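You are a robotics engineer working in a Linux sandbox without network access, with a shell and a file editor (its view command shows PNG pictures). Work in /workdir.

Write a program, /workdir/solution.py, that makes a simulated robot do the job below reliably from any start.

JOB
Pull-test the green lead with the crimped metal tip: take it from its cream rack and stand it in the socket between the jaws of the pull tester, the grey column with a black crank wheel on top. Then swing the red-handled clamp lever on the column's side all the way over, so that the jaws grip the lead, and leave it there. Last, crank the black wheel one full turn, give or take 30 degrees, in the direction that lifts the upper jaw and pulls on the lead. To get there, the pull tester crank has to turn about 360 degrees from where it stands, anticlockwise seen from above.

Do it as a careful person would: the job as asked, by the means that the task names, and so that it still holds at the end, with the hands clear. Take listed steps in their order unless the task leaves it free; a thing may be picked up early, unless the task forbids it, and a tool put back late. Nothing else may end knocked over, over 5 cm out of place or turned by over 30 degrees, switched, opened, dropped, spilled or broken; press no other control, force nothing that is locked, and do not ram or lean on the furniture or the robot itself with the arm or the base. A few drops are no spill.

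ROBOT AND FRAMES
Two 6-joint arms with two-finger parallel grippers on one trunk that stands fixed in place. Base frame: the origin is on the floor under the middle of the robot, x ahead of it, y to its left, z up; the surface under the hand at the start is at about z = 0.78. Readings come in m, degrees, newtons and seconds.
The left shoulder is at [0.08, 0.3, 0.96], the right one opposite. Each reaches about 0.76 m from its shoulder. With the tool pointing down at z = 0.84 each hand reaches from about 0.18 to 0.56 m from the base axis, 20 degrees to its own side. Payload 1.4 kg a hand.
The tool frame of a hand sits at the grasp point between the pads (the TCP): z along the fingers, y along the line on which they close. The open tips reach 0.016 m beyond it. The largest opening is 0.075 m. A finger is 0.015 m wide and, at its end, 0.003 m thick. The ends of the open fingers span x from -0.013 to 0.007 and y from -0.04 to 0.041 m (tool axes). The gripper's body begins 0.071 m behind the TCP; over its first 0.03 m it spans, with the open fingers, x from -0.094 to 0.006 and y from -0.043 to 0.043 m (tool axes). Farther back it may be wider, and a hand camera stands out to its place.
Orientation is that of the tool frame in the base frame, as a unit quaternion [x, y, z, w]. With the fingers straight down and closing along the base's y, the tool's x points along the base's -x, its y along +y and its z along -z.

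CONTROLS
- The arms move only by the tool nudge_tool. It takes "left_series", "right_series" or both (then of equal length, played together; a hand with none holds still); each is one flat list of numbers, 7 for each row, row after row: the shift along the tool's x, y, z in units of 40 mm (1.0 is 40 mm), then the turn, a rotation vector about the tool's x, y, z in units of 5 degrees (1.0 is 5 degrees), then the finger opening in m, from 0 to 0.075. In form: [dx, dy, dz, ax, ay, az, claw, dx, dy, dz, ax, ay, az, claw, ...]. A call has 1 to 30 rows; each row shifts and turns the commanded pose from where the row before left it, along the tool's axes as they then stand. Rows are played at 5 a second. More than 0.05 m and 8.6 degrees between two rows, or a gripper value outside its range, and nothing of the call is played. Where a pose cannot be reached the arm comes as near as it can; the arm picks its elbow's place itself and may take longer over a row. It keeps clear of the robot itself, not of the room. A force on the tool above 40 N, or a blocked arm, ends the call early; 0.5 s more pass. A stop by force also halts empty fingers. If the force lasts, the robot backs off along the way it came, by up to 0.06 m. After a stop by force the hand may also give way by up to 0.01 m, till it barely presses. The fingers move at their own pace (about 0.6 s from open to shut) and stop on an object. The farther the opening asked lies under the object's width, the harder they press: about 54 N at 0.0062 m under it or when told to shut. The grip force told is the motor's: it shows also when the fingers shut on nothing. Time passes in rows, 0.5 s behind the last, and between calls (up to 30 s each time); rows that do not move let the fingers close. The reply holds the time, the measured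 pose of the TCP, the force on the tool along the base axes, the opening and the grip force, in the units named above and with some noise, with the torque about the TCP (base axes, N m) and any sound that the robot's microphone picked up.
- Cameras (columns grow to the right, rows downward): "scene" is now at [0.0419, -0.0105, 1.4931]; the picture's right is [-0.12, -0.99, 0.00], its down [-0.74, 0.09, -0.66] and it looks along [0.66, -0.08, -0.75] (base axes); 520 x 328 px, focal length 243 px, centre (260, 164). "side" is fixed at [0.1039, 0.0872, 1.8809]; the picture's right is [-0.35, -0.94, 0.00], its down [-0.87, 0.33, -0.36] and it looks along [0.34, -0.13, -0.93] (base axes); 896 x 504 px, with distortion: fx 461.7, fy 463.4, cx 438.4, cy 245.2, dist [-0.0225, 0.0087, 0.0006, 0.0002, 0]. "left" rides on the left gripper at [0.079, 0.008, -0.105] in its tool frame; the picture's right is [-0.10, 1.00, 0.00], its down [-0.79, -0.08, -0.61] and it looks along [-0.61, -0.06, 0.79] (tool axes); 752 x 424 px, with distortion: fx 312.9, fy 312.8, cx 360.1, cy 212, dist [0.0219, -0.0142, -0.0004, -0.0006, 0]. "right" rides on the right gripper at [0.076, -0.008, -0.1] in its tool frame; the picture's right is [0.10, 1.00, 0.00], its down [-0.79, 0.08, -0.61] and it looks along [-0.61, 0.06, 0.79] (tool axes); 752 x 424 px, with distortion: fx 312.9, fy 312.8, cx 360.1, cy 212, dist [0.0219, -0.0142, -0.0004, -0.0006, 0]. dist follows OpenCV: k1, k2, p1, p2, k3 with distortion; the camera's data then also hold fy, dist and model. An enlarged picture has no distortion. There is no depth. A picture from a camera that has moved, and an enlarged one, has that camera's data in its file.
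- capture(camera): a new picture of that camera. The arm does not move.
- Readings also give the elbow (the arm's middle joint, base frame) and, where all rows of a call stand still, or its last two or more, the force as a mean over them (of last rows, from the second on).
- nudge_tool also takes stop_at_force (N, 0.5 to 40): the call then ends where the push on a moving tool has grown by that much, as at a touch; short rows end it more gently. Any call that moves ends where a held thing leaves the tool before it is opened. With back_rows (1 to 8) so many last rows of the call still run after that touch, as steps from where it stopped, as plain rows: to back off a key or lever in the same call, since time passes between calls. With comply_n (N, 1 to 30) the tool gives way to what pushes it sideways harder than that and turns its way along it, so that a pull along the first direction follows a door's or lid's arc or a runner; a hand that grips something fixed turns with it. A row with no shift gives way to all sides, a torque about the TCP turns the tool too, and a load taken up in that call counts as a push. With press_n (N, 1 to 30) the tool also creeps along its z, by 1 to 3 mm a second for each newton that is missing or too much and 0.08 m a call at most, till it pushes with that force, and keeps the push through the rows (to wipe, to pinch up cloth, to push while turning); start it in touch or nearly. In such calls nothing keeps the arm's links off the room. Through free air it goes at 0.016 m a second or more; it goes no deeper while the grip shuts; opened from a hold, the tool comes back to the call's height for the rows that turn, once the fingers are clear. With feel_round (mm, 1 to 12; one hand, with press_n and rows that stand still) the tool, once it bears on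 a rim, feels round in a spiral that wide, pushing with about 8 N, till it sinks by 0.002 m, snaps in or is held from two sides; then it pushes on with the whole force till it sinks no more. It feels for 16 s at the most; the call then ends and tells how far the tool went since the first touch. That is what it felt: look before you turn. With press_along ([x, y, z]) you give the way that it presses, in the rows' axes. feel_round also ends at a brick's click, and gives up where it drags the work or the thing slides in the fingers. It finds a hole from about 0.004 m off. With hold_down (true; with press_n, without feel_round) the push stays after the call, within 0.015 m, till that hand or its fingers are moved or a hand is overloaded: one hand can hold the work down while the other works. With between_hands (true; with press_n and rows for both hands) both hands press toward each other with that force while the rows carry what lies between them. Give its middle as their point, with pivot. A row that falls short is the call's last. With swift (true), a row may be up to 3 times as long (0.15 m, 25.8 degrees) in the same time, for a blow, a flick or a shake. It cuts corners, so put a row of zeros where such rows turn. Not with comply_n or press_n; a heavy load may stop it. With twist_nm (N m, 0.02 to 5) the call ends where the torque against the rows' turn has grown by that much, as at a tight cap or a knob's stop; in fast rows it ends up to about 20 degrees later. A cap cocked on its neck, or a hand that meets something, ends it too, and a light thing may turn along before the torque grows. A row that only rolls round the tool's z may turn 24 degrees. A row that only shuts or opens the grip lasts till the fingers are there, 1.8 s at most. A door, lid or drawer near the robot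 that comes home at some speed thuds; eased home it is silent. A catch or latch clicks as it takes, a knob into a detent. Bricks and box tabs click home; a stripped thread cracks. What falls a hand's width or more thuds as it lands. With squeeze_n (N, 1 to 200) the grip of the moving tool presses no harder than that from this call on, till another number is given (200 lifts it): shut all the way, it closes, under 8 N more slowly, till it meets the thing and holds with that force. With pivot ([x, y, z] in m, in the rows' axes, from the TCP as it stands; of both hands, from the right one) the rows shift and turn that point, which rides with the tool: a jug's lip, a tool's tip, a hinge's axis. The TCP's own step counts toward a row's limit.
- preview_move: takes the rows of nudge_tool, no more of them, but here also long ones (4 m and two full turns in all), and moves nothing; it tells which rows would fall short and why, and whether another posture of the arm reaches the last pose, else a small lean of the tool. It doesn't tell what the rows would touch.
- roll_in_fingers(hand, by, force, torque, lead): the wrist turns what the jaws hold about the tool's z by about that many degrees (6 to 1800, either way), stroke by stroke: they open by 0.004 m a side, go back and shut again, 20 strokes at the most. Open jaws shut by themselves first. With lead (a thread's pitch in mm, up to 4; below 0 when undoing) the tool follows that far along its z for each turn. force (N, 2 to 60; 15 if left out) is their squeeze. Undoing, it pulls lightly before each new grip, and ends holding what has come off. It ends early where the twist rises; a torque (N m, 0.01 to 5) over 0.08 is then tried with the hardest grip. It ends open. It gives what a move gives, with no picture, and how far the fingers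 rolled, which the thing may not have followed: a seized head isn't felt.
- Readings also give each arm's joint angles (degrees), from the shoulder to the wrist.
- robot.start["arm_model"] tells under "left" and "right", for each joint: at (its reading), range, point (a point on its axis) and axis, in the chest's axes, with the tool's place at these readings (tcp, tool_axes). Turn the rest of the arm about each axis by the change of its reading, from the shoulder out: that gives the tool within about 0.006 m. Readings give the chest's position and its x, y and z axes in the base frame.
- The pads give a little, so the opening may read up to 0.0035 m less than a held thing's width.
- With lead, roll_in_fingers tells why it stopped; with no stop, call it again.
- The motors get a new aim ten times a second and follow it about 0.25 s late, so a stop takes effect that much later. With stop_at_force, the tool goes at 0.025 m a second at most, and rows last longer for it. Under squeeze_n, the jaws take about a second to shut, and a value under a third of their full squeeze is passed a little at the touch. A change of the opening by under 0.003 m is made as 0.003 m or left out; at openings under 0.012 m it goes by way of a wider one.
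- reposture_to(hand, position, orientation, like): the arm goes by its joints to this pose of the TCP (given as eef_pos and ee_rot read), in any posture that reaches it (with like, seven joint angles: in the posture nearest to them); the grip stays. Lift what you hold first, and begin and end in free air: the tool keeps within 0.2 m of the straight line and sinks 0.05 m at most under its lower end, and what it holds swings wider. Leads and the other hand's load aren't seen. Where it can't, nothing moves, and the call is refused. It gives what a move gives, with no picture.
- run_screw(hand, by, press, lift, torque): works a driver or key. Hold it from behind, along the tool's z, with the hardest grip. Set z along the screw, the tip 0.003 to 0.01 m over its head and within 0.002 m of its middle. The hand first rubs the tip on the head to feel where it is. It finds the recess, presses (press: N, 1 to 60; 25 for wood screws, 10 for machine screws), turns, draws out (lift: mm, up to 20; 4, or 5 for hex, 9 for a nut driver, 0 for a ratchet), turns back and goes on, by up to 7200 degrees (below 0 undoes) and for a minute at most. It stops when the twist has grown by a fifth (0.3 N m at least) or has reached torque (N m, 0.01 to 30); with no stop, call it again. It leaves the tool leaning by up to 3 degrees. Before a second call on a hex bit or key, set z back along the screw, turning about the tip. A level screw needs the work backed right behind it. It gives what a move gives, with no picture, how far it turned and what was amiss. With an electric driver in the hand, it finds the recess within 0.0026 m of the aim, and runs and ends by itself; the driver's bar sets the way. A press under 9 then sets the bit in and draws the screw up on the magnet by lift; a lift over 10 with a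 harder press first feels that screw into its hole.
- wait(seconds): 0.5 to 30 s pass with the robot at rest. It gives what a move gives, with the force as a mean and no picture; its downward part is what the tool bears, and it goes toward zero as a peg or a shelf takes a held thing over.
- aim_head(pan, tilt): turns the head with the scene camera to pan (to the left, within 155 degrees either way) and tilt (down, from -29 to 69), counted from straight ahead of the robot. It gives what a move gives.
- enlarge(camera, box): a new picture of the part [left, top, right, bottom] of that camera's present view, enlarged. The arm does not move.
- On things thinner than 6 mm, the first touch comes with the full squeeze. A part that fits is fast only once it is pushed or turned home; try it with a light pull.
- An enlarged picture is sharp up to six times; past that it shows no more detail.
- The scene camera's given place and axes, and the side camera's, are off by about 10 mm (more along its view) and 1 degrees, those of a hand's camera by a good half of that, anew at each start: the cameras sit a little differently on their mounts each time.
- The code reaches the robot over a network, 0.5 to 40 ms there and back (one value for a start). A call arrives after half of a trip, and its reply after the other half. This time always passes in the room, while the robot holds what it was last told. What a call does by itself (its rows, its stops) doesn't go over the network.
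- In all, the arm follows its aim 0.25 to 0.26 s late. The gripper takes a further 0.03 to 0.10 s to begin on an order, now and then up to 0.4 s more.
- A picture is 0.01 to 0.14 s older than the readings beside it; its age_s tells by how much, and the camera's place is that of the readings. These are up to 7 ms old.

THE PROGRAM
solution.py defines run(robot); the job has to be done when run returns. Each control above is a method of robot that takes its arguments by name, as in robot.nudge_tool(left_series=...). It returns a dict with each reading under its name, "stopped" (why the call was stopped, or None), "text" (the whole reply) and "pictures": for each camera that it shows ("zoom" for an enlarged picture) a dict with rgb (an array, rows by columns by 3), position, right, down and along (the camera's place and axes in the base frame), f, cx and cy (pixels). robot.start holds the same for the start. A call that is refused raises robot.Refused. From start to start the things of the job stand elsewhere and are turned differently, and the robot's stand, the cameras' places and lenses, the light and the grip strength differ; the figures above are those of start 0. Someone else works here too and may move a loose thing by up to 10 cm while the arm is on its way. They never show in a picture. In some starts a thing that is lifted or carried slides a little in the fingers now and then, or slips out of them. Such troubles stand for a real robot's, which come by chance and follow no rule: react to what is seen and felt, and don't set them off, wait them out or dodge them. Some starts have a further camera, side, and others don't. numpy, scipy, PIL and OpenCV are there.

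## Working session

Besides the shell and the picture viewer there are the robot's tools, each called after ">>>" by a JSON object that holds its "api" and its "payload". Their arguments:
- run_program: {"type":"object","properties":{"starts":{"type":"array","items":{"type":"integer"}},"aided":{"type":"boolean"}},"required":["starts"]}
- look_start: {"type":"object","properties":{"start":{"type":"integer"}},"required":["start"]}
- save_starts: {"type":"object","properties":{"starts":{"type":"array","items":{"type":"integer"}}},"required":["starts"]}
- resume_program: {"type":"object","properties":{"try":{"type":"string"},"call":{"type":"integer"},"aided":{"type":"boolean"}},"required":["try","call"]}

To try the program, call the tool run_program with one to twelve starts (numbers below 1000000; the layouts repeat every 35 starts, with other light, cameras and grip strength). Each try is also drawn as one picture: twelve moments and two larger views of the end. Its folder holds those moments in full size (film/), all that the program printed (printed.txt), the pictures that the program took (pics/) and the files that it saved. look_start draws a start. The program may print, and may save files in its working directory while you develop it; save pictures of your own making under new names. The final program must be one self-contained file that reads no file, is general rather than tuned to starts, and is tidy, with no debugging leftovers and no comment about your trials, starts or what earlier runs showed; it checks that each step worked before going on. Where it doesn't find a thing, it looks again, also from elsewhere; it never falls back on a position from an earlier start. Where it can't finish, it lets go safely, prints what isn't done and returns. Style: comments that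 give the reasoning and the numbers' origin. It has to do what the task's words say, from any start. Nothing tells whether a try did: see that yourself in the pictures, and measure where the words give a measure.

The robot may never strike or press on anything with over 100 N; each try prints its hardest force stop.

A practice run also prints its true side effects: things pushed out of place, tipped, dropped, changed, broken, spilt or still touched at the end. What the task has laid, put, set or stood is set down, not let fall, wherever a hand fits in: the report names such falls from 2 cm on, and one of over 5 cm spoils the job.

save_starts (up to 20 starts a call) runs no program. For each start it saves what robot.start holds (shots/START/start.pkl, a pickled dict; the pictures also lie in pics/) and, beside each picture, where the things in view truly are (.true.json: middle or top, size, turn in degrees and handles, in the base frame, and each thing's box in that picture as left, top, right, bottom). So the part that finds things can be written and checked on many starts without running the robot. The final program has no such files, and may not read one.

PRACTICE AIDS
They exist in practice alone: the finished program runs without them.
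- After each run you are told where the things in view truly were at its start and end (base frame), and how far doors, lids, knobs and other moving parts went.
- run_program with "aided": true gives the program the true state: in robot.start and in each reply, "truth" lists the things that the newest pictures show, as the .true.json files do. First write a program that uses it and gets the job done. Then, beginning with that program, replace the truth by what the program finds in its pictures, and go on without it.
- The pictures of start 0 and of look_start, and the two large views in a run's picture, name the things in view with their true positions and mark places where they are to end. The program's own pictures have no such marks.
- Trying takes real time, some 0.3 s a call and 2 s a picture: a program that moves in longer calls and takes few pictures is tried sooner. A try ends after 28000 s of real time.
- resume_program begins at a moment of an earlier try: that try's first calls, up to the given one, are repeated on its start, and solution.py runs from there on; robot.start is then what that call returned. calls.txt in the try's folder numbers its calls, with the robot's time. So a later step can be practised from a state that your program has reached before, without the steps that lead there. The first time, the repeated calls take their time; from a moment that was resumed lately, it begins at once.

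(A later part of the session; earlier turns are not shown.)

View /tmp/m.png

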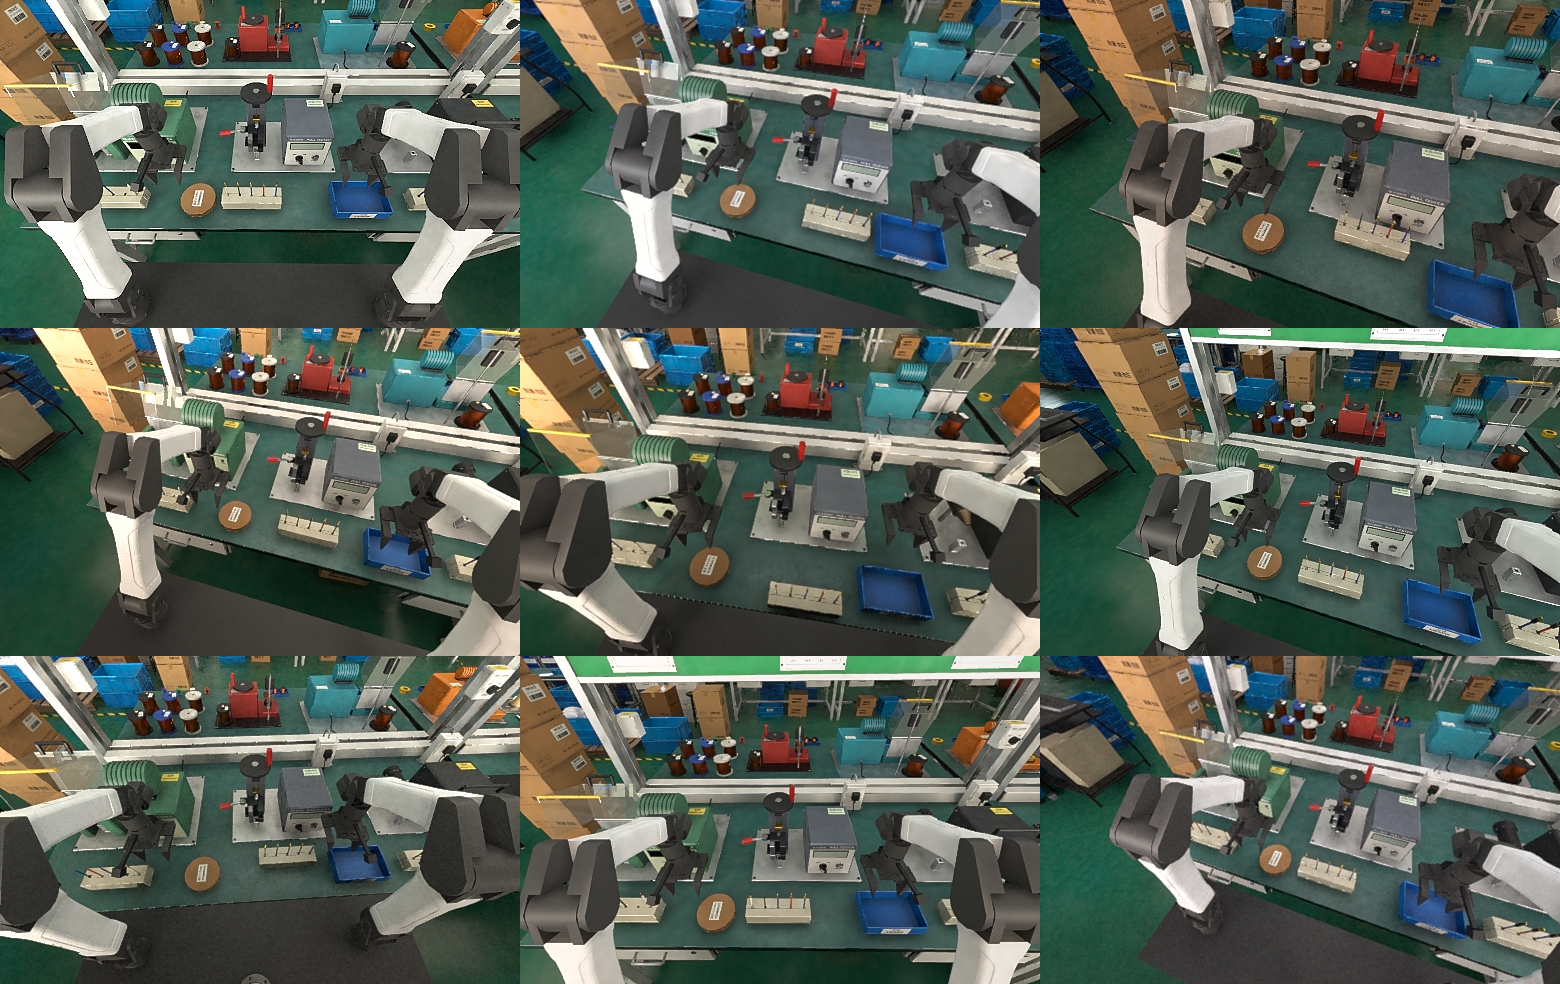

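```bash
cd /workdir; ls runs/004_start0 runs/004_start0/*/; cat runs/004_start0/calls.txt; cut -c1-900 runs/004_start0/printed.txt
```

```text
runs/004_start0:
calls.txt
film
film.png
pics
printed.txt
solution.py

runs/004_start0/film/:
00_0s.png
01_0s.png
02_0s.png
03_0s.png
04_0s.png
05_0s.png
06_4s.png
07_4s.png
08_4s.png
09_4s.png
10_4s.png
11_4s.png

runs/004_start0/pics/:
000_left.json
000_left.png
000_right.json
000_right.png
000_scene.json
000_scene.png
000_side.json
000_side.png
001_zoom.json
001_zoom.png
002_zoom.json
002_zoom.png
003_zoom.json
003_zoom.png
004_zoom.json
004_zoom.png
009_left.json
009_left.png
1 0.1 s enlarge
2 0.1 s enlarge
3 0.1 s enlarge
4 0.1 s enlarge
5 1.2 s aim_head
6 2.6 s nudge_tool
7 2.6 s preview_move
8 3.6 s wait
9 3.6 s capture
[{"name": "crimped lead", "centre": [0.267, -0.04, 0.847], "size": [0.005, 0.005, 0.118], "yaw": -180.0, "tilt": 0, "foot_top_z": [0.788, 0.906]}, {"name": "pull tester lead socket", "top": [0.51, 0.02, 0.8], "size": [0.009, 0.009], "yaw": -90.0}, {"name": "pull tester clamp lever", "centre": [0.541, 0.106, 0.91], "handles": [[0.534, 0.132, 0.91]], "moves": "turns", "axis": [0.0, 0.0, 1.0], "pivot": [0.55, 0.07, 0.91], "now": 0.0, "shut_open": [0.0, 70.0]}, {"name": "pull tester crank", "centre": [0.605, 0.015, 1.032], "handles": [[0.605, -0.025, 1.067]], "moves": "turns", "axis": [0.0, 0.0, 1.0], "pivot": [0.605, 0.02, 1.022], "now": -0.0, "shut_open": [0.0, 360.0]}, {"name": "parts bin", "centre": [0.33, -0.33, 0.802], "size": [0.18, 0.12, 0.045], "yaw": -90.0, "tilt": 0, "foot_top_z": [0.78, 0.825]}, {"name": "terminal reel", "centre": [0.33, 0.22, 0.791], "size": [0.12, 0.12, 0.022],
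3.28 times; it has an f, cx and cy of its own {'position': array([ 0.0419, -0.0105,  1.4931]), 'right': array([-0.1182, -0.993 ,  0.    ]), 'down': array([-0.7424,  0.0884, -0.6641]), 'along': array([ 0.6595, -0.0785, -0.7476]), 'f': 795.9, 'cx': 355.1, 'cy': 160.7, 'age_s': 0.085, 'rgb': (328, 520, 3)}
3.62 times; it has an f, cx and cy of its own {'position': array([0.1039, 0.0872, 1.8809]), 'right': array([-0.3545, -0.9351,  0.    ]), 'down': array([-0.8725,  0.3308, -0.3595]), 'along': array([ 0.3362, -0.1274, -0.9331]), 'f': 1669.6, 'cx': 601.8, 'cy': 358.4, 'age_s': 0.088, 'rgb': (506, 896, 3)}
clock: 1.2
left_eef_pos: [0.3017, 0.3002, 0.8861]
left_ee_rot: [0.005, 1.0, 0.002, -0.009]
left_force: [0.4, -0.3, 0.0]
left_ft_torque: [-0.02, -0.02, -0.01]
left_width: 0.0751
left_gripper_force: 0.1
left_joint angles: [0.2, 7.9, 0.0, 118.1, 54.9, 90.2, -0.4]
left_elbow: [0.116, 0.2999, 1.221]
right_eef_pos: [0.306, -0.2985, 0.8844]
right_ee_rot: [-0.004, 1.0, 0.003, 0.002]
right_force: [-1.3, 0.5, -0.6]
right_ft_torque: [0.01, 0.0, 0.02]
right_width: 0.0751
right_gripper_force: 0.2
right_joint angles: [0.2, 7.9, 0.0, 118.4, 53.5, 89.7, -0.3]
right_elbow: [0.1158, -0.3001, 1.221]
chest position: [0.0001, 0.0001, 0.96]
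chest axes: [[1.0, 0.0, 0.0], [0.0, 1.0, 0.0], [0.0, 0.0, 1.0]]
head pan, tilt: [0.1, 55.0] dict_keys([])
clock: 2.6
left_eef_pos: [0.303, 0.2997, 1.0291]
left_ee_rot: [0.006, 1.0, 0.002, -0.006]
left_force: [-3.6, 0.0, -2.5]
left_ft_torque: [0.03, -0.05, -0.07]
left_width: 0.0751
left_gripper_force: 0.1
left_joint angles: [0.3, 4.7, 0.0, 88.6, 87.4, 90.2, -0.4]
left_elbow: [0.1019, 0.3, 1.2231]
left hand out of reach, approached as far as the arm can: row 4 (row 4: joint 4 at its end (1 is at the shoulder); short by 0.017 m and 0.0 degrees)
right_eef_pos: [0.306, -0.2986, 0.8844]
right_ee_rot: [-0.004, 1.0, 0.003, 0.002]
right_force: [-0.4, 0.1, -0.2]
right_ft_torque: [0.02, 0.02, -0.01]
right_width: 0.0751
right_gripper_force: 0.0
right_joint angles: [0.2, 7.9, 0.0, 118.4, 53.5, 89.7, -0.3]
right_elbow: [0.1158, -0.3001, 1.221]
left joints allow a turn about the tool's z of: [110.0, -110.0]
chest position: [0.0001, 0.0001, 0.96]
chest axes: [[1.0, 0.0, 0.0], [0.0, 1.0, 0.0], [0.0, 0.0, 1.0]]
head pan, tilt: [0.1, 55.0] dict_keys([]) dict_keys(['stopped', 'text', 'clock', 'left_eef_pos', 'left_ee_rot', 'left_force', 'left_ft_torque', 'left_width', 'left_gripper_force', 'left_joint angles', 'left_elbow', 'left hand out of reach, approached as far as the arm can', 'right_eef_pos', 'right_ee_rot', 'right_force', 'right_ft_torque', 'right_width', 'right_gripper_force', 'right_joint angles', 'right_elbow', "left joints allow a turn about the tool's z of", 'chest position', 'chest axes', 'head pan, tilt', 'truth', 'pictures'])
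{'stopped': None, 'text': 'every row is in reach', 'every row is in reach': '', 'truth': [{'name': 'crimped lead', 'centre': [0.267, -0.04, 0.847], 'size': [0.005, 0.005, 0.118], 'yaw': -180.0, 'tilt': 0, 'foot_top_z': [0.788, 0.906]}, {'name': 'pull tester lead socket', 'top': [0.51, 0.02, 0.8], 'size': [0.009, 0.009], 'yaw': -90.0}, {'name': 'pull tester clamp lever', 'centre': [0.541, 0.106, 0.91], 'handles': [[0.534, 0.132, 0.91]], 'moves': 'turns', 'axis': [0.0, 0.0, 1.0], 'pivot': [0.55, 0.07, 0.91], 'now': 0.0, 'shut_open': [0.0, 70.0]}, {'name': 'pull tester crank', 'centre': [0.605, 0.015, 1.032], 'handles': [[0.605, -0.025, 1.067]], 'moves': 'turns', 'axis': [0.0, 0.0, 1.0], 'pivot': [0.605, 0.02, 1.022], 'now': -0.0, 'shut_open': [0.0, 360.0]}, {'name': 'parts bin', 'centre': [0.33, -0.33, 0.802], 'size': [0.18, 0.12, 0.045], 'yaw': -90.0, 'tilt': 0, 'foot_top_z': [0.78, 0.825
{'stopped': None, 'text': 'clock: 3.6\nleft_eef_pos: [0.3031, 0.2996, 1.0292]\nleft_ee_rot: [0.006, 1.0, 0.002, -0.005]\nleft_force: [-3.1, 0.5, -3.0]\nleft_mean force: [-2.95, 0.69, -2.22]\nleft_ft_torque: [0.01, -0.05, -0.04]\nleft_width: 0.0751\nleft_gripper_force: 0.1\nleft_joint angles: [0.3, 4.7, 0.0, 88.6, 87.4, 90.2, -0.4]\nleft_elbow: [0.1019, 0.3, 1.2231]\nright_eef_pos: [0.306, -0.2986, 0.8844]\nright_ee_rot: [-0.004, 1.0, 0.003, 0.002]\nright_force: [0.4, -0.5, 0.2]\nright_mean force: [-0.07, -0.08, -0.05]\nright_ft_torque: [-0.03, 0.02, 0.01]\nright_width: 0.0751\nright_gripper_force: 0.1\nright_joint angles: [0.2, 7.9, 0.0, 118.4, 53.5, 89.7, -0.3]\nright_elbow: [0.1158, -0.3001, 1.221]\nchest position: [0.0001, 0.0001, 0.96]\nchest axes: [[1.0, 0.0, 0.0], [0.0, 1.0, 0.0], [0.0, 0.0, 1.0]]\nhead pan, tilt: [0.1, 55.0]', 'clock': 3.6, 'left_eef_pos': [0.3031, 0.2996, 1.0292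]
taken dict_keys(['left']) dict_keys(['stopped', 'text', 'taken', 'truth', 'pictures'])
```

View /workdir/runs/004_start0/pics/001_zoom.png

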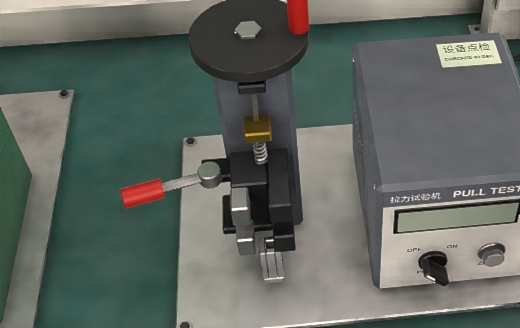

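View /workdir/runs/004_start0/pics/002_zoom.png

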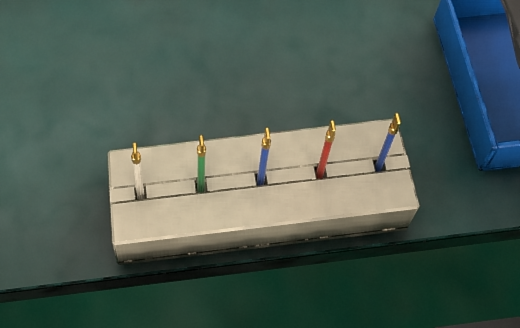

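View /workdir/runs/004_start0/pics/003_zoom.png

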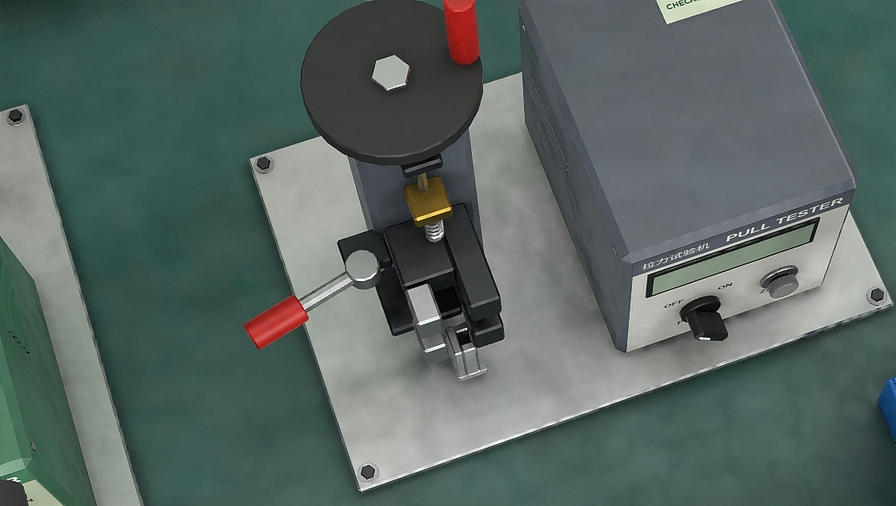

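View /workdir/runs/004_start0/film.png

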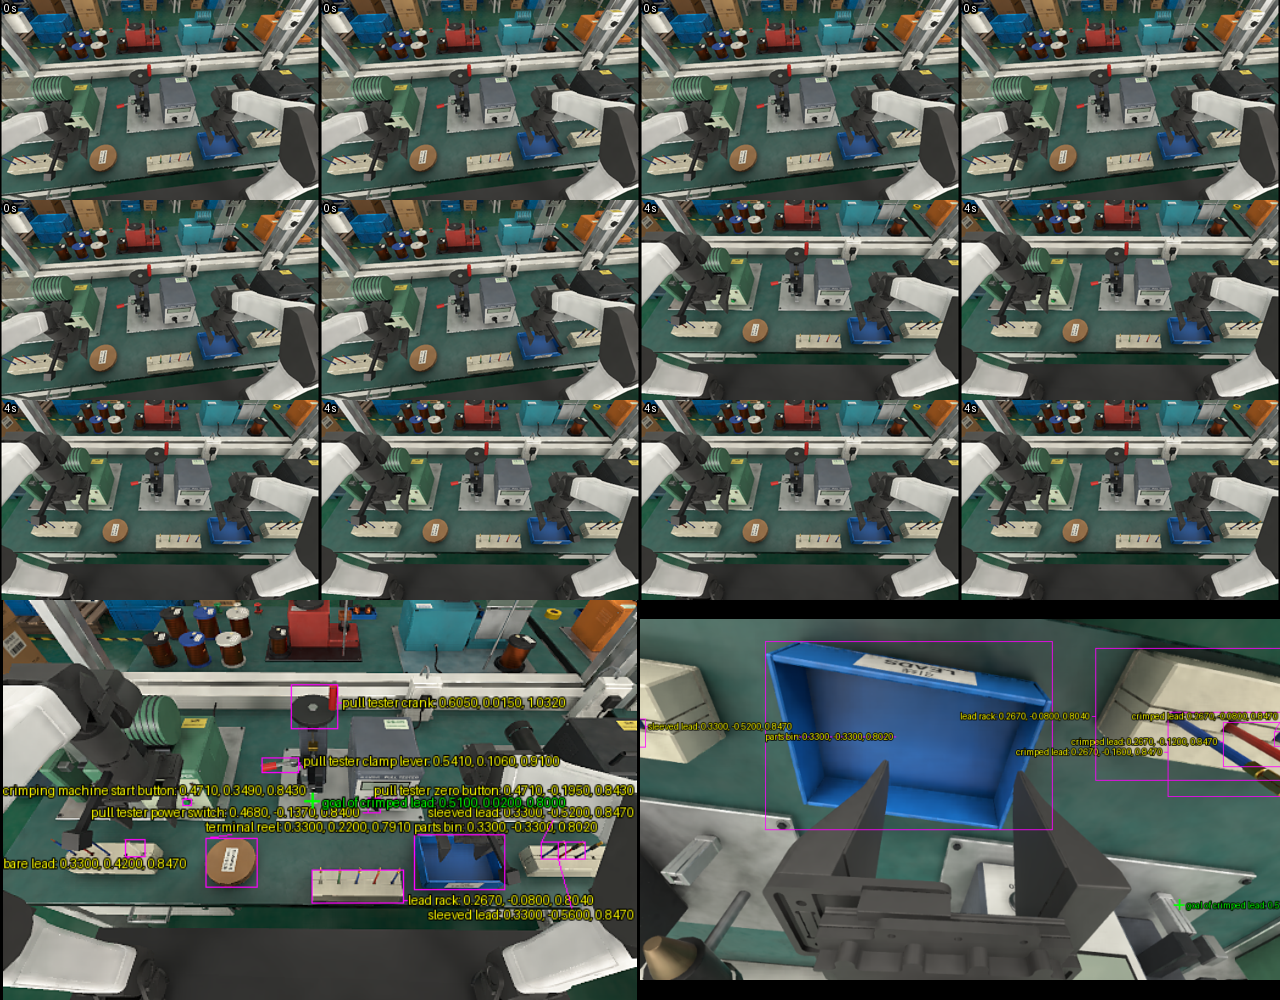

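```bash
cd /workdir; python3 - <<'E'
import json,glob
for s in (23,43):
  for f in glob.glob(f'shots/{s}/pics/*.true.json'):
    for t in json.load(open(f))['things']:
        if 'jaw' in t['name']: print(t)
E
cat > kin.py <<'E'
import numpy as np, pickle
from scipy.spatial.transform import Rotation as Rot
from scipy.optimize import least_squares
d=pickle.load(open('/workdir/shots/0/start.pkl','rb'))
AM=d['arm_model']; CH=np.array([0,0,0.96])
IDX=[0,1,3,4,5,6]
def fk(side,q,allp=False):
    m=AM[side]; R=np.eye(3); t=np.zeros(3); pts=[]
    for j,i in enumerate(IDX):
        a=np.array(m['axis'][i]); a/=np.linalg.norm(a); p=np.array(m['point'][i])
        pts.append(R@p+t+CH)
        r=Rot.from_rotvec(a*np.radians(q[j]-m['at'][i])).as_matrix()
        t=R@(p-r@p)+t; R=R@r
    P=R@np.array(m['tcp'])+t+CH; RR=R@np.array(m['tool_axes']).T
    return (P,RR,pts) if allp else (P,RR)
def ik(side,P,R,q0=None):
    m=AM[side]; lo=np.array([m['range'][i][0] for i in IDX]); hi=np.array([m['range'][i][1] for i in IDX])
    if q0 is None: q0=np.array([m['at'][i] for i in IDX])
    def f(q):
        p,r=fk(side,q); return np.r_[(p-P)*1000,np.degrees(Rot.from_matrix(r@R.T).as_rotvec())*3]
    s=least_squares(f,np.clip(q0,lo+.1,hi-.1),bounds=(lo,hi))
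    return s.x,np.linalg.norm(s.fun[:3]),np.linalg.norm(s.fun[3:])/3
def pose(yaw,pitch,roll=0):
    # heading yaw (deg), pitch below horizontal (90 = down)
    D=np.array([[-1,0,0],[0,1,0],[0,0,-1.]]).T
    return Rot.from_euler('z',yaw,degrees=True).as_matrix()@Rot.from_euler('y',pitch-90,degrees=True).as_matrix()@D@Rot.from_euler('z',roll,degrees=True).as_matrix()
if __name__=='__main__':
    np.set_printoptions(precision=3,suppress=True,linewidth=150)
    print(pose(0,0))
    for side in('left','right'):
      for P in ([0.22,0.01,0.88],[0.267,-0.04,0.88],[0.32,-0.09,0.88],[0.38,0.07,0.88],[0.46,0.01,0.88],[0.46,-0.03,0.89],[0.51,0.02,0.89],[0.56,0.07,0.89],[0.61,0.02,0.89]):
        print(side,P)
        for pitch in (0,20,45,70,90):
            out=[]
            for yaw in (-45,-20,0,20,45):
                q,e,er=ik(side,np.array(P),pose(yaw,pitch))
                out.append('ok ' if e<1 and er<1 else '-- ')
            print('   ',pitch,''.join(out), ik(side,np.array(P),pose(0,pitch))[0].round())
E
python3 kin.py
```

```text
{'name': 'pull tester upper jaw', 'centre': [0.461, 0.092, 0.907], 'moves': 'slides', 'axis': [0.0, -1.0, 0.0], 'now': 0.0, 'shut_open': [0.0, 0.018], 'box': [385, 261, 397, 283]}
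{'name': 'pull tester lower jaw', 'centre': [0.461, 0.092, 0.859], 'moves': 'slides', 'axis': [0.0, -1.0, 0.0], 'now': 0.0, 'shut_open': [0.0, 0.018], 'box': [387, 275, 398, 295]}
{'name': 'pull tester upper jaw', 'centre': [0.461, 0.092, 0.907], 'moves': 'slides', 'axis': [0.0, -1.0, 0.0], 'now': 0.0, 'shut_open': [0.0, 0.018], 'box': [251, 172, 257, 183]}
{'name': 'pull tester lower jaw', 'centre': [0.461, 0.092, 0.859], 'moves': 'slides', 'axis': [0.0, -1.0, 0.0], 'now': 0.0, 'shut_open': [0.0, 0.018], 'box': [252, 182, 258, 191]}
{'name': 'pull tester upper jaw', 'centre': [0.461, 0.092, 0.907], 'moves': 'slides', 'axis': [0.0, -1.0, 0.0], 'now': 0.0, 'shut_open': [0.0, 0.018]}
{'name': 'pull tester lower jaw', 'centre': [0.461, 0.092, 0.859], 'moves': 'slides', 'axis': [0.0, -1.0, 0.0], 'now': 0.0, 'shut_open': [0.0, 0.018]}
{'name': 'pull tester upper jaw', 'centre': [0.461, 0.092, 0.907], 'moves': 'slides', 'axis': [0.0, -1.0, 0.0], 'now': 0.0, 'shut_open': [0.0, 0.018], 'box': [54, 386, 118, 439]}
{'name': 'pull tester lower jaw', 'centre': [0.461, 0.092, 0.859], 'moves': 'slides', 'axis': [0.0, -1.0, 0.0], 'now': 0.0, 'shut_open': [0.0, 0.018], 'box': [104, 327, 150, 371]}
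{'name': 'pull tester upper jaw', 'centre': [0.561, 0.092, 0.907], 'moves': 'slides', 'axis': [0.0, -1.0, 0.0], 'now': 0.0, 'shut_open': [0.0, 0.018], 'box': [385, 214, 394, 229]}
{'name': 'pull tester upper jaw', 'centre': [0.561, 0.092, 0.907], 'moves': 'slides', 'axis': [0.0, -1.0, 0.0], 'now': 0.0, 'shut_open': [0.0, 0.018], 'box': [285, 180, 291, 191]}
{'name': 'pull tester upper jaw', 'centre': [0.561, 0.092, 0.907], 'moves': 'slides', 'axis': [0.0, -1.0, 0.0], 'now': 0.0, 'shut_open': [0.0, 0.018]}
{'name': 'pull tester upper jaw', 'centre': [0.561, 0.092, 0.907], 'moves': 'slides', 'axis': [0.0, -1.0, 0.0], 'now': 0.0, 'shut_open': [0.0, 0.018], 'box': [28, 389, 96, 439]}
[[-0.  0.  1.]
 [ 0.  1.  0.]
 [-1.  0. -0.]]
left [0.22, 0.01, 0.88]
    0 -- -- -- -- --  [ 91.  32. 121.  55. 178. 118.]
    20 ok ok ok -- --  [ 86.  15. 130.  26. 160.  79.]
    45 ok ok ok ok --  [ 76.   9. 124.  34. 133.  70.]
    70 ok ok ok ok ok  [ 64.  13. 113.  45. 108.  62.]
    90 ok ok ok ok ok  [ 55.  22. 102.  57.  90.  55.]
left [0.267, -0.04, 0.88]
    0 -- -- ok -- --  [ 83.  40. 136. -85. 173.   0.]
    20 ok ok ok ok --  [ 79.  22. 122.   9. 157.  61.]
    45 ok ok ok ok --  [ 70.  20. 110.  32. 132.  63.]
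    70 ok ok ok ok ok  [ 61.  26.  95.  49. 107.  59.]
    90 ok ok ok ok ok  [54. 36. 80. 64. 90. 54.]
left [0.32, -0.09, 0.88]
    0 -- ok ok -- --  [ 77.  45. 120. -75. 167.  -0.]
    20 ok ok ok ok --  [ 73.  32. 108.   1. 154.  48.]
    45 ok ok ok ok --  [ 66.  32.  91.  34. 130.  58.]
    70 ok ok ok ok ok  [ 58.  42.  69.  58. 107.  56.]
    90 -- ok ok ok ok  [52. 58. 42. 81. 90. 52.]
left [0.38, 0.07, 0.88]
    0 -- -- -- ok --  [ 56.  31. 151. -88. 146.   4.]
    20 ok ok ok ok ok  [ 52.  12. 145. -36. 138.  24.]
    45 ok ok ok ok ok  [ 45.  11. 124.  10. 120.  35.]
    70 ok ok ok ok ok  [ 37.  23. 100.  41. 102.  35.]
    90 ok ok ok ok ok  [32. 38. 77. 65. 90. 32.]
left [0.46, 0.01, 0.88]
    0 ok ok ok ok --  [ 51.  42. 128. -80. 141.  -0.]
    20 ok ok ok ok ok  [ 48.  28. 120. -30. 135.  21.]
    45 ok ok ok ok ok  [ 43.  30.  97.  17. 119.  33.]
    70 ok ok ok ok ok  [ 37.  46.  63.  55. 102.  35.]
    90 -- -- -- -- ok  [33. 69. 20. 88. 90. 33.]
left [0.46, -0.03, 0.89]
    0 ok ok ok ok --  [ 55.  44. 120. -73. 145.  -0.]
    20 ok ok ok ok --  [ 52.  32. 111. -22. 138.  24.]
    45 ok ok ok ok --  [ 46.  35.  86.  24. 121.  37.]
    70 ok ok ok ok --  [ 41.  55.  44.  65. 103.  39.]
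    90 -- -- -- -- --  [37. 71. 14. 88. 90. 37.]
left [0.51, 0.02, 0.89]
    0 ok ok ok ok --  [ 45.  43. 121. -74. 135.  -0.]
    20 ok ok ok ok ok  [ 42.  32. 113. -28. 129.  17.]
    45 ok ok ok ok ok  [ 38.  35.  86.  20. 116.  29.]
    70 ok ok ok ok --  [ 33.  59.  37.  67. 101.  31.]
    90 -- -- -- -- --  [29. 71. 14. 86. 90. 30.]
left [0.56, 0.07, 0.89]
    0 ok ok ok ok ok  [ 35.  44. 119. -73. 125.  -0.]
    20 ok ok ok ok ok  [ 33.  33. 110. -31. 120.  12.]
    45 ok ok ok ok ok  [ 29.  38.  82.  18. 110.  21.]
    70 -- ok -- -- --  [25. 71. 14. 76. 98. 24.]
    90 -- -- -- -- --  [23. 71. 14. 82. 90. 24.]
left [0.61, 0.02, 0.89]
    0 ok ok ok ok ok  [ 36.  53.  98. -61. 126.  -0.]
    20 ok ok ok ok --  [ 34.  46.  88. -20. 122.  13.]
    45 ok ok ok -- --  [ 31.  57.  49.  34. 111.  23.]
    70 -- -- -- -- --  [28. 73. 14. 65. 99. 25.]
    90 -- -- -- -- --  [25. 73. 14. 71. 90. 27.]
right [0.22, 0.01, 0.88]
    0 -- -- -- -- --  [ 91.  35. 115.  58. 178. 118.]
    20 -- -- ok ok ok  [ 87.  18. 125.  28. 160.  80.]
    45 -- ok ok ok ok  [ 77.  13. 119.  36. 133.  71.]
    70 ok ok ok ok ok  [ 65.  16. 108.  47. 108.  64.]
    90 ok ok ok ok ok  [57. 25. 97. 58. 90. 57.]
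right [0.267, -0.04, 0.88]
    0 -- -- -- -- --  [ 81.  31. 155. -88. 171.   7.]
    20 -- ok ok ok ok  [ 76.   7. 143.  -4. 156.  54.]
    45 ok ok ok ok ok  [ 65.   4. 130.  23. 130.  57.]
    70 ok ok ok ok ok  [ 54.  12. 114.  42. 106.  52.]
    90 ok ok ok ok ok  [ 46.  23. 100.  57.  90.  46.]
right [0.32, -0.09, 0.88]
    0 -- ok -- -- --  [ 66.  25. 162. -88. 156.   8.]
    20 -- ok ok ok ok  [ 61.   2. 155. -30. 145.  31.]
    45 ok ok ok ok ok  [ 50.  -0. 136.  12. 123.  41.]
    70 ok ok ok ok ok  [ 41.  11. 115.  38. 103.  39.]
    90 ok ok ok ok ok  [35. 25. 98. 58. 90. 35.]
right [0.38, 0.07, 0.88]
    0 -- ok ok ok ok  [ 67.  45. 120. -75. 157.  -0.]
    20 -- ok ok ok ok  [ 64.  32. 111. -13. 148.  35.]
    45 -- ok ok ok ok  [ 58.  33.  90.  28. 127.  48.]
    70 ok ok ok ok ok  [ 51.  46.  62.  59. 105.  49.]
    90 ok ok -- -- --  [45. 67. 23. 88. 90. 46.]
right [0.46, 0.01, 0.88]
    0 -- ok ok ok ok  [ 53.  44. 124. -78. 143.  -0.]
    20 -- ok ok ok ok  [ 50.  31. 116. -27. 136.  22.]
    45 ok ok ok ok ok  [ 45.  33.  92.  19. 120.  35.]
    70 ok ok ok ok ok  [ 39.  50.  56.  59. 102.  37.]
    90 -- -- -- -- --  [35. 71. 16. 88. 90. 35.]
right [0.46, -0.03, 0.89]
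    0 -- ok ok ok ok  [ 49.  39. 132. -81. 139.  -0.]
    20 ok ok ok ok ok  [ 46.  24. 124. -31. 133.  20.]
    45 ok ok ok ok ok  [ 41.  26. 101.  16. 117.  31.]
    70 ok ok ok ok ok  [ 35.  42.  67.  54. 101.  33.]
    90 ok -- -- -- --  [31. 66. 24. 88. 90. 31.]
right [0.51, 0.02, 0.89]
    0 -- ok ok ok ok  [ 48.  46. 113. -69. 138.  -0.]
    20 -- ok ok ok ok  [ 46.  36. 104. -23. 133.  20.]
    45 -- ok ok ok ok  [ 41.  41.  76.  26. 118.  32.]
    70 -- -- -- -- --  [ 36.  71.  14.  77. 102.  35.]
    90 -- -- -- -- --  [33. 72. 14. 82. 90. 34.]
right [0.56, 0.07, 0.89]
    0 -- ok ok ok ok  [ 48.  56.  90. -57. 138.  -0.]
    20 -- ok ok ok ok  [ 46.  50.  79. -11. 132.  19.]
    45 -- -- ok ok ok  [ 42.  65.  32.  46. 118.  32.]
    70 -- -- -- -- --  [ 37.  73.  14.  65. 102.  34.]
    90 -- -- -- -- --  [34. 73. 14. 70. 90. 37.]
right [0.61, 0.02, 0.89]
    0 -- ok ok ok ok  [ 40.  57.  90. -57. 130.  -0.]
    20 -- ok ok ok ok  [ 38.  51.  79. -14. 125.  15.]
    45 -- -- ok ok ok  [ 35.  70.  23.  47. 114.  26.]
    70 -- -- -- -- --  [ 31.  73.  14.  61. 100.  28.]
    90 -- -- -- -- --  [28. 73. 14. 67. 90. 31.]
```

```bash
cd /workdir; mkdir -p dev; cat > dev/lib0.py <<'E'
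import numpy as np, json, pickle
from scipy.spatial.transform import Rotation as Rot
np.set_printoptions(precision=4,suppress=True,linewidth=150)
def pose(yaw,pitch,roll=0):
    D=np.diag([-1,1,-1.])
    return Rot.from_euler('z',yaw,degrees=True).as_matrix()@Rot.from_euler('y',pitch-90,degrees=True).as_matrix()@D@Rot.from_euler('z',roll,degrees=True).as_matrix()
def proj(p,X):
    d=np.array(X)-p['position']
    return p['cx']+p['f']*d@p['right']/(d@p['along']), p['cy']+p['f']*d@p['down']/(d@p['along'])
class Arm:
    def __init__(s,robot,side):
        s.robot=robot; s.side=side; s.read(robot.start); s.cp=s.p.copy(); s.cR=s.R.copy(); s.claw=0.075
    def read(s,r):
        s.r=r; s.p=np.array(r[s.side+'_eef_pos']); s.R=Rot.from_quat(r[s.side+'_ee_rot']).as_matrix(); s.F=np.array(r[s.side+'_force']); s.w=r[s.side+'_width']; s.q=r[s.side+'_joint angles']
    def rows(s,way,step=0.025,ang=6):
        out=[]; p,R=s.cp,s.cR
        for P,Q in way:
            rv=Rot.from_matrix(R.T@Q).as_rotvec(); n=max(1,int(np.ceil(max(np.linalg.norm(P-p)/step,np.degrees(np.linalg.norm(rv))/ang))))
            dp=(P-p)/n
            for i in range(n):
                out.append(list(R.T@dp/0.04)+list(np.degrees(rv)/n/5)+[s.claw]); R=R@Rot.from_rotvec(rv/n).as_matrix()
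            p=P
        return out
    def path(s,way,step=0.025,ang=6,hold=0,**kw):
        way=[(np.array(P,float),Q) for P,Q in way]
        rows=s.rows(way,step,ang)+[[0]*6+[s.claw]]*hold
        for i in range(0,len(rows),30):
            r=s.robot.nudge_tool(**{s.side+'_series':[float(x) for row in rows[i:i+30] for x in row]},**kw); s.read(r)
            ex=[l for l in r['text'].split('\n') if not any(l.startswith(k) for k in('clock','left_','right_','chest','head','left joints','right joints'))]
            if ex or r['stopped']: print('   !',r['stopped'],ex)
            if r['stopped']: break
        s.cp,s.cR=way[-1]
        print(s.side,'t',r['clock'],'cmd',s.cp,'err mm',((s.p-s.cp)*1000).round(1),'deg',np.degrees(Rot.from_matrix(s.R@s.cR.T).as_rotvec()).round(1),'F',s.F,'w',s.w,'q',s.q)
        return r
    def go(s,P,Q=None,**kw): return s.path([(P,s.cR if Q is None else Q)],**kw)
    def grip(s,w,**kw):
        s.claw=w; return s.go(s.cp,**kw)
def truth(r): 
    T={}
    for t in r['truth']: T.setdefault(t['name'],t)
    return T
def zoom(robot,cam,pic,X,k):
    u,v=proj(pic,X); h,w=pic['rgb'].shape[:2]
    return robot.enlarge(camera=cam,box=[float(u-w/2/k),float(v-h/2/k),float(u+w/2/k),float(v+h/2/k)])
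E
cat > dev/e1.py <<'E'
def run(robot):
    T=truth(robot.start); S=np.array(T['pull tester lead socket']['top'])
    L=Arm(robot,'left'); R=Arm(robot,'right')
    for cam in('scene','side'):
        zoom(robot,cam,robot.start['pictures'][cam],S+[0.01,0.01,0.08],6)
    L.go([0.31,0.28,0.99],pose(0,80))
    L.go([0.38,0.10,0.99],pose(0,55))
    L.go(S+[-0.06,0,0.16],pose(0,50),hold=2)
    p=robot.capture(camera='left')['pictures']['left']
    L.go(S+[-0.04,0,0.12],pose(0,45),hold=2)
    p=robot.capture(camera='left')['pictures']['left']
    zoom(robot,'left',p,S+[0,0,0.08],2)
    for cam in('scene','side'):
        zoom(robot,cam,robot.start['pictures'][cam],S+[-0.05,0.01,0.12],3)
    L.go(S+[-0.08,0.02,0.14],pose(0,45),hold=2)
    L.go(S+[-0.06,0.10,0.12],pose(-55,45),hold=2)
    p=robot.capture(camera='left')['pictures']['left']
    zoom(robot,'left',p,S+[0.02,0,0.08],2)
    L.go(S+[-0.05,0.14,0.15],pose(-80,55),hold=2)
    p=robot.capture(camera='left')['pictures']['left']
    zoom(robot,'left',p,S+[0.02,0,0.08],2.5)
    L.go([0.35,0.28,0.99],pose(0,70))
    R.go([0.31,-0.28,0.99],pose(0,80))
    R.go(S+[-0.09,-0.09,0.14],pose(45,45),hold=2)
    p=robot.capture(camera='right')['pictures']['right']
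    zoom(robot,'right',p,S+[0.02,0,0.08],2.5)
E
cat dev/lib0.py dev/e1.py > solution.py
```

```text
(no output)
```

>>> {"api": "run_program", "payload": {"starts": [0], "aided": true}}

```text
start 0: the program ran to its end; ended at 21 s after 23 calls; force stops 0; side effects: puller clamp was not taken as far as it goes; picture: runs/005_start0/film.png
truly, at the start (base frame, m): crimped lead middle [0.267, -0.04, 0.847], turned -180.0 degrees; pull tester lead socket top [0.51, 0.02, 0.8], turned -90.0 degrees; pull tester clamp lever middle [0.541, 0.106, 0.91], turned to 0.0 degrees (shut 0.0, open 70.0); pull tester crank middle [0.605, 0.015, 1.032], turned to -0.0 degrees (shut 0.0, open 360.0); parts bin middle [0.33, -0.33, 0.802], turned -90.0 degrees; terminal reel middle [0.33, 0.22, 0.791], turned -1.0 degrees; bare lead middle [0.33, 0.42, 0.847], turned 0.0 degrees; crimped lead middle [0.267, -0.16, 0.847], turned 180.0 degrees; crimping machine start button middle [0.471, 0.349, 0.843], slid to -0.0 (shut 0.0, open 0.004); crimped lead middle [0.267, -0.12, 0.847], turned 180.0 degrees; pull tester zero button middle [0.471, -0.195, 0.843], slid to -0.0 (shut 0.0, open 0.004); crimping machine power switch middle [0.468, 0.407, 0.84], turned to -0.0 degrees (shut 0.0, open 90.0); bare lead middle [0.33, 0.5, 0.847], turned 0.0 degrees; lead rack middle [0.33, 0.5, 0.804], turned -90.0 degrees; sleeved lead middle [0.33, -0.52, 0.847], turned 0.0 degrees; crimped lead middle [0.267, -0.08, 0.847], turned 180.0 degrees
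truly, at the end (base frame, m): crimped lead middle [0.267, -0.04, 0.847], turned -180.0 degrees; pull tester lead socket top [0.51, 0.02, 0.8], turned -90.0 degrees; pull tester clamp lever middle [0.541, 0.106, 0.91], turned to 0.0 degrees (shut 0.0, open 70.0); pull tester crank middle [0.605, 0.015, 1.032], turned to -0.0 degrees (shut 0.0, open 360.0); pull tester power switch middle [0.468, -0.137, 0.84], turned to -0.0 degrees (shut 0.0, open 90.0); pull tester upper jaw middle [0.511, 0.042, 0.907], slid to 0.0 (shut 0.0, open 0.018); pull tester pulling head middle [0.541, 0.019, 0.907], slid to 0.0 (shut 0.0, open 0.042); pull tester lead nut middle [0.557, 0.02, 0.961], slid to -0.0 (shut 0.0, open 0.04); pull tester zero button middle [0.471, -0.195, 0.843], slid to -0.0 (shut 0.0, open 0.004); pull tester lower jaw middle [0.511, 0.042, 0.859], slid to 0.0 (shut 0.0, open 0.018); crimped lead middle [0.267, -0.08, 0.847], turned 180.0 degrees; crimped lead middle [0.267, -0.12, 0.847], turned 180.0 degrees; crimped lead middle [0.267, 0.0, 0.847], turned 180.0 degrees; crimped lead middle [0.267, -0.16, 0.847], turned 180.0 degrees; crimping machine start button middle [0.471, 0.349, 0.843], slid to -0.0 (shut 0.0, open 0.004); bare lead middle [0.33, 0.42, 0.847], turned 0.0 degrees
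truly, parts that move: pull tester clamp lever turns from 0 (shut) to 70 (open) degrees: 0 at the start, 0 to 0 on the way, 0 at the end; pull tester crank turns from 0 (shut) to 360 (open) degrees: -0 at the start, -0 to -0 on the way, -0 at the end; crimping machine start button slides from 0 (shut) to 4 (open) mm: -0 at the start, -0 to -0 on the way, -0 at the end; pull tester zero button slides from 0 (shut) to 4 (open) mm: -0 at the start, -0 to -0 on the way, -0 at the end; crimping machine power switch turns from 0 (shut) to 90 (open) degrees: -0 at the start, -0 to -0 on the way, -0 at the end; pull tester power switch turns from 0 (shut) to 90 (open) degrees: -0 at the start, -0 to -0 on the way, -0 at the end; pull tester upper jaw slides from 0 (shut) to 18 (open) mm: 0 at the start, 0 to 0 on the way, 0 at the end; pull tester lead nut slides from 0 (shut) to 40 (open) mm: -0 at the start, -0 to -0 on the way, -0 at the end
left t 1.6 cmd [0.31 0.28 0.99] err mm [-1.   0.8 -3.6] deg [-0.1  0.2 -0.2] F [ 0.2 -0.1 -1.7] w 0.0751 q [4.1, -4.2, 0.0, 106.3, 68.3, 90.5, 3.8]
left t 3.7 cmd [0.38 0.1  0.99] err mm [-2.9  3.2  0.5] deg [ 0.2  0.6 -0.3] F [-3.1  4.  -2.6] w 0.0751 q [37.3, 4.0, 0.0, 101.1, 46.4, 110.0, 31.7]
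left t 5.7 cmd [0.45 0.02 0.96] err mm [-4.2  3.6  0.5] deg [ 0.   0.6 -0.1] F [-3.4  3.2 -0.7] w 0.0751 q [41.3, 24.2, 0.0, 84.3, 39.8, 114.8, 34.1]
left t 7.0 cmd [0.47 0.02 0.92] err mm [-2.2 -2.8  6.7] deg [-0.8 -0.2 -0.1] F [-0.2 -0.2  1.1] w 0.0751 q [41.1, 26.3, 0.0, 91.9, 24.3, 117.2, 32.0]
left t 8.4 cmd [0.43 0.04 0.94] err mm [ 3.  -1.  -0.3] deg [-0.4 -0.  -0.3] F [ 4.  -1.6  0.5] w 0.0751 q [42.2, 17.3, 0.0, 101.3, 24.5, 118.1, 32.6]
left t 11.4 cmd [0.45 0.12 0.92] err mm [-1.2  0.6  1.5] deg [-0.3 -0.2  0.3] F [-3.3  0.6 -0.5] w 0.0751 q [17.8, 11.7, 0.0, 113.4, 15.9, 64.8, -27.8]
left t 13.3 cmd [0.46 0.16 0.95] err mm [-2.3 -0.6  0.4] deg [ 0.2 -0.3 -0. ] F [-4.7  0.4 -1.1] w 0.0751 q [12.0, 23.4, 0.0, 84.6, 57.1, 58.0, -63.8]
left t 16.7 cmd [0.35 0.28 0.99] err mm [ 1.3 -0.9 -0.3] deg [ 0.3 -0.2 -0.8] F [ 3.7 -1.3  2.4] w 0.0751 q [4.4, -4.7, 0.0, 106.8, 57.8, 91.4, 3.4]
right t 18.2 cmd [ 0.31 -0.28  0.99] err mm [-0.2  1.6 -4.3] deg [0.2 0.8 0.1] F [ 3.9  0.5 -0.1] w 0.0751 q [4.5, -3.6, 0.0, 105.9, 68.5, 90.5, 4.4]
right t 21.1 cmd [ 0.42 -0.07  0.94] err mm [ 0.9 -3.2  4.6] deg [ 0.3 -0.2 -0.9] F [-0.3 -1.3  1.3] w 0.0751 q [29.1, 6.4, 0.0, 115.0, 14.3, 79.4, -10.7]
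```

```bash
cd /workdir; ls runs/005_start0/pics/*.png; cat > dev/mont.py <<'E'
import sys
from PIL import Image, ImageDraw
# mont.py cols scale files...
cols=int(sys.argv[1]); sc=float(sys.argv[2]); fs=sys.argv[3:]
ims=[Image.open(f).convert('RGB') for f in fs]
ims=[i.resize((int(i.width*sc),int(i.height*sc)),Image.LANCZOS) for i in ims]
w=max(i.width for i in ims); h=max(i.height for i in ims)
W=Image.new('RGB',(w*cols,h*((len(ims)+cols-1)//cols)))
for k,i in enumerate(ims):
    ImageDraw.Draw(i).text((2,2),'/'.join(fs[k].split('/')[-3:]),fill=(255,255,0)); W.paste(i,(w*(k%cols),h*(k//cols)))
W.save('/tmp/m.png')
E
python3 dev/mont.py 2 1 $(ls runs/005_start0/pics/*.png | tail -n +5 | head -6); cp /tmp/m.png /tmp/m1.png; python3 dev/mont.py 2 1 $(ls runs/005_start0/pics/*.png | tail -n +11)
```

```text
runs/005_start0/pics/000_left.png
runs/005_start0/pics/000_right.png
runs/005_start0/pics/000_scene.png
runs/005_start0/pics/000_side.png
runs/005_start0/pics/001_zoom.png
runs/005_start0/pics/002_zoom.png
runs/005_start0/pics/007_left.png
runs/005_start0/pics/009_left.png
runs/005_start0/pics/010_zoom.png
runs/005_start0/pics/011_zoom.png
runs/005_start0/pics/012_zoom.png
runs/005_start0/pics/016_left.png
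runs/005_start0/pics/017_zoom.png
runs/005_start0/pics/019_left.png
runs/005_start0/pics/020_zoom.png
runs/005_start0/pics/025_right.png
runs/005_start0/pics/026_zoom.png
```

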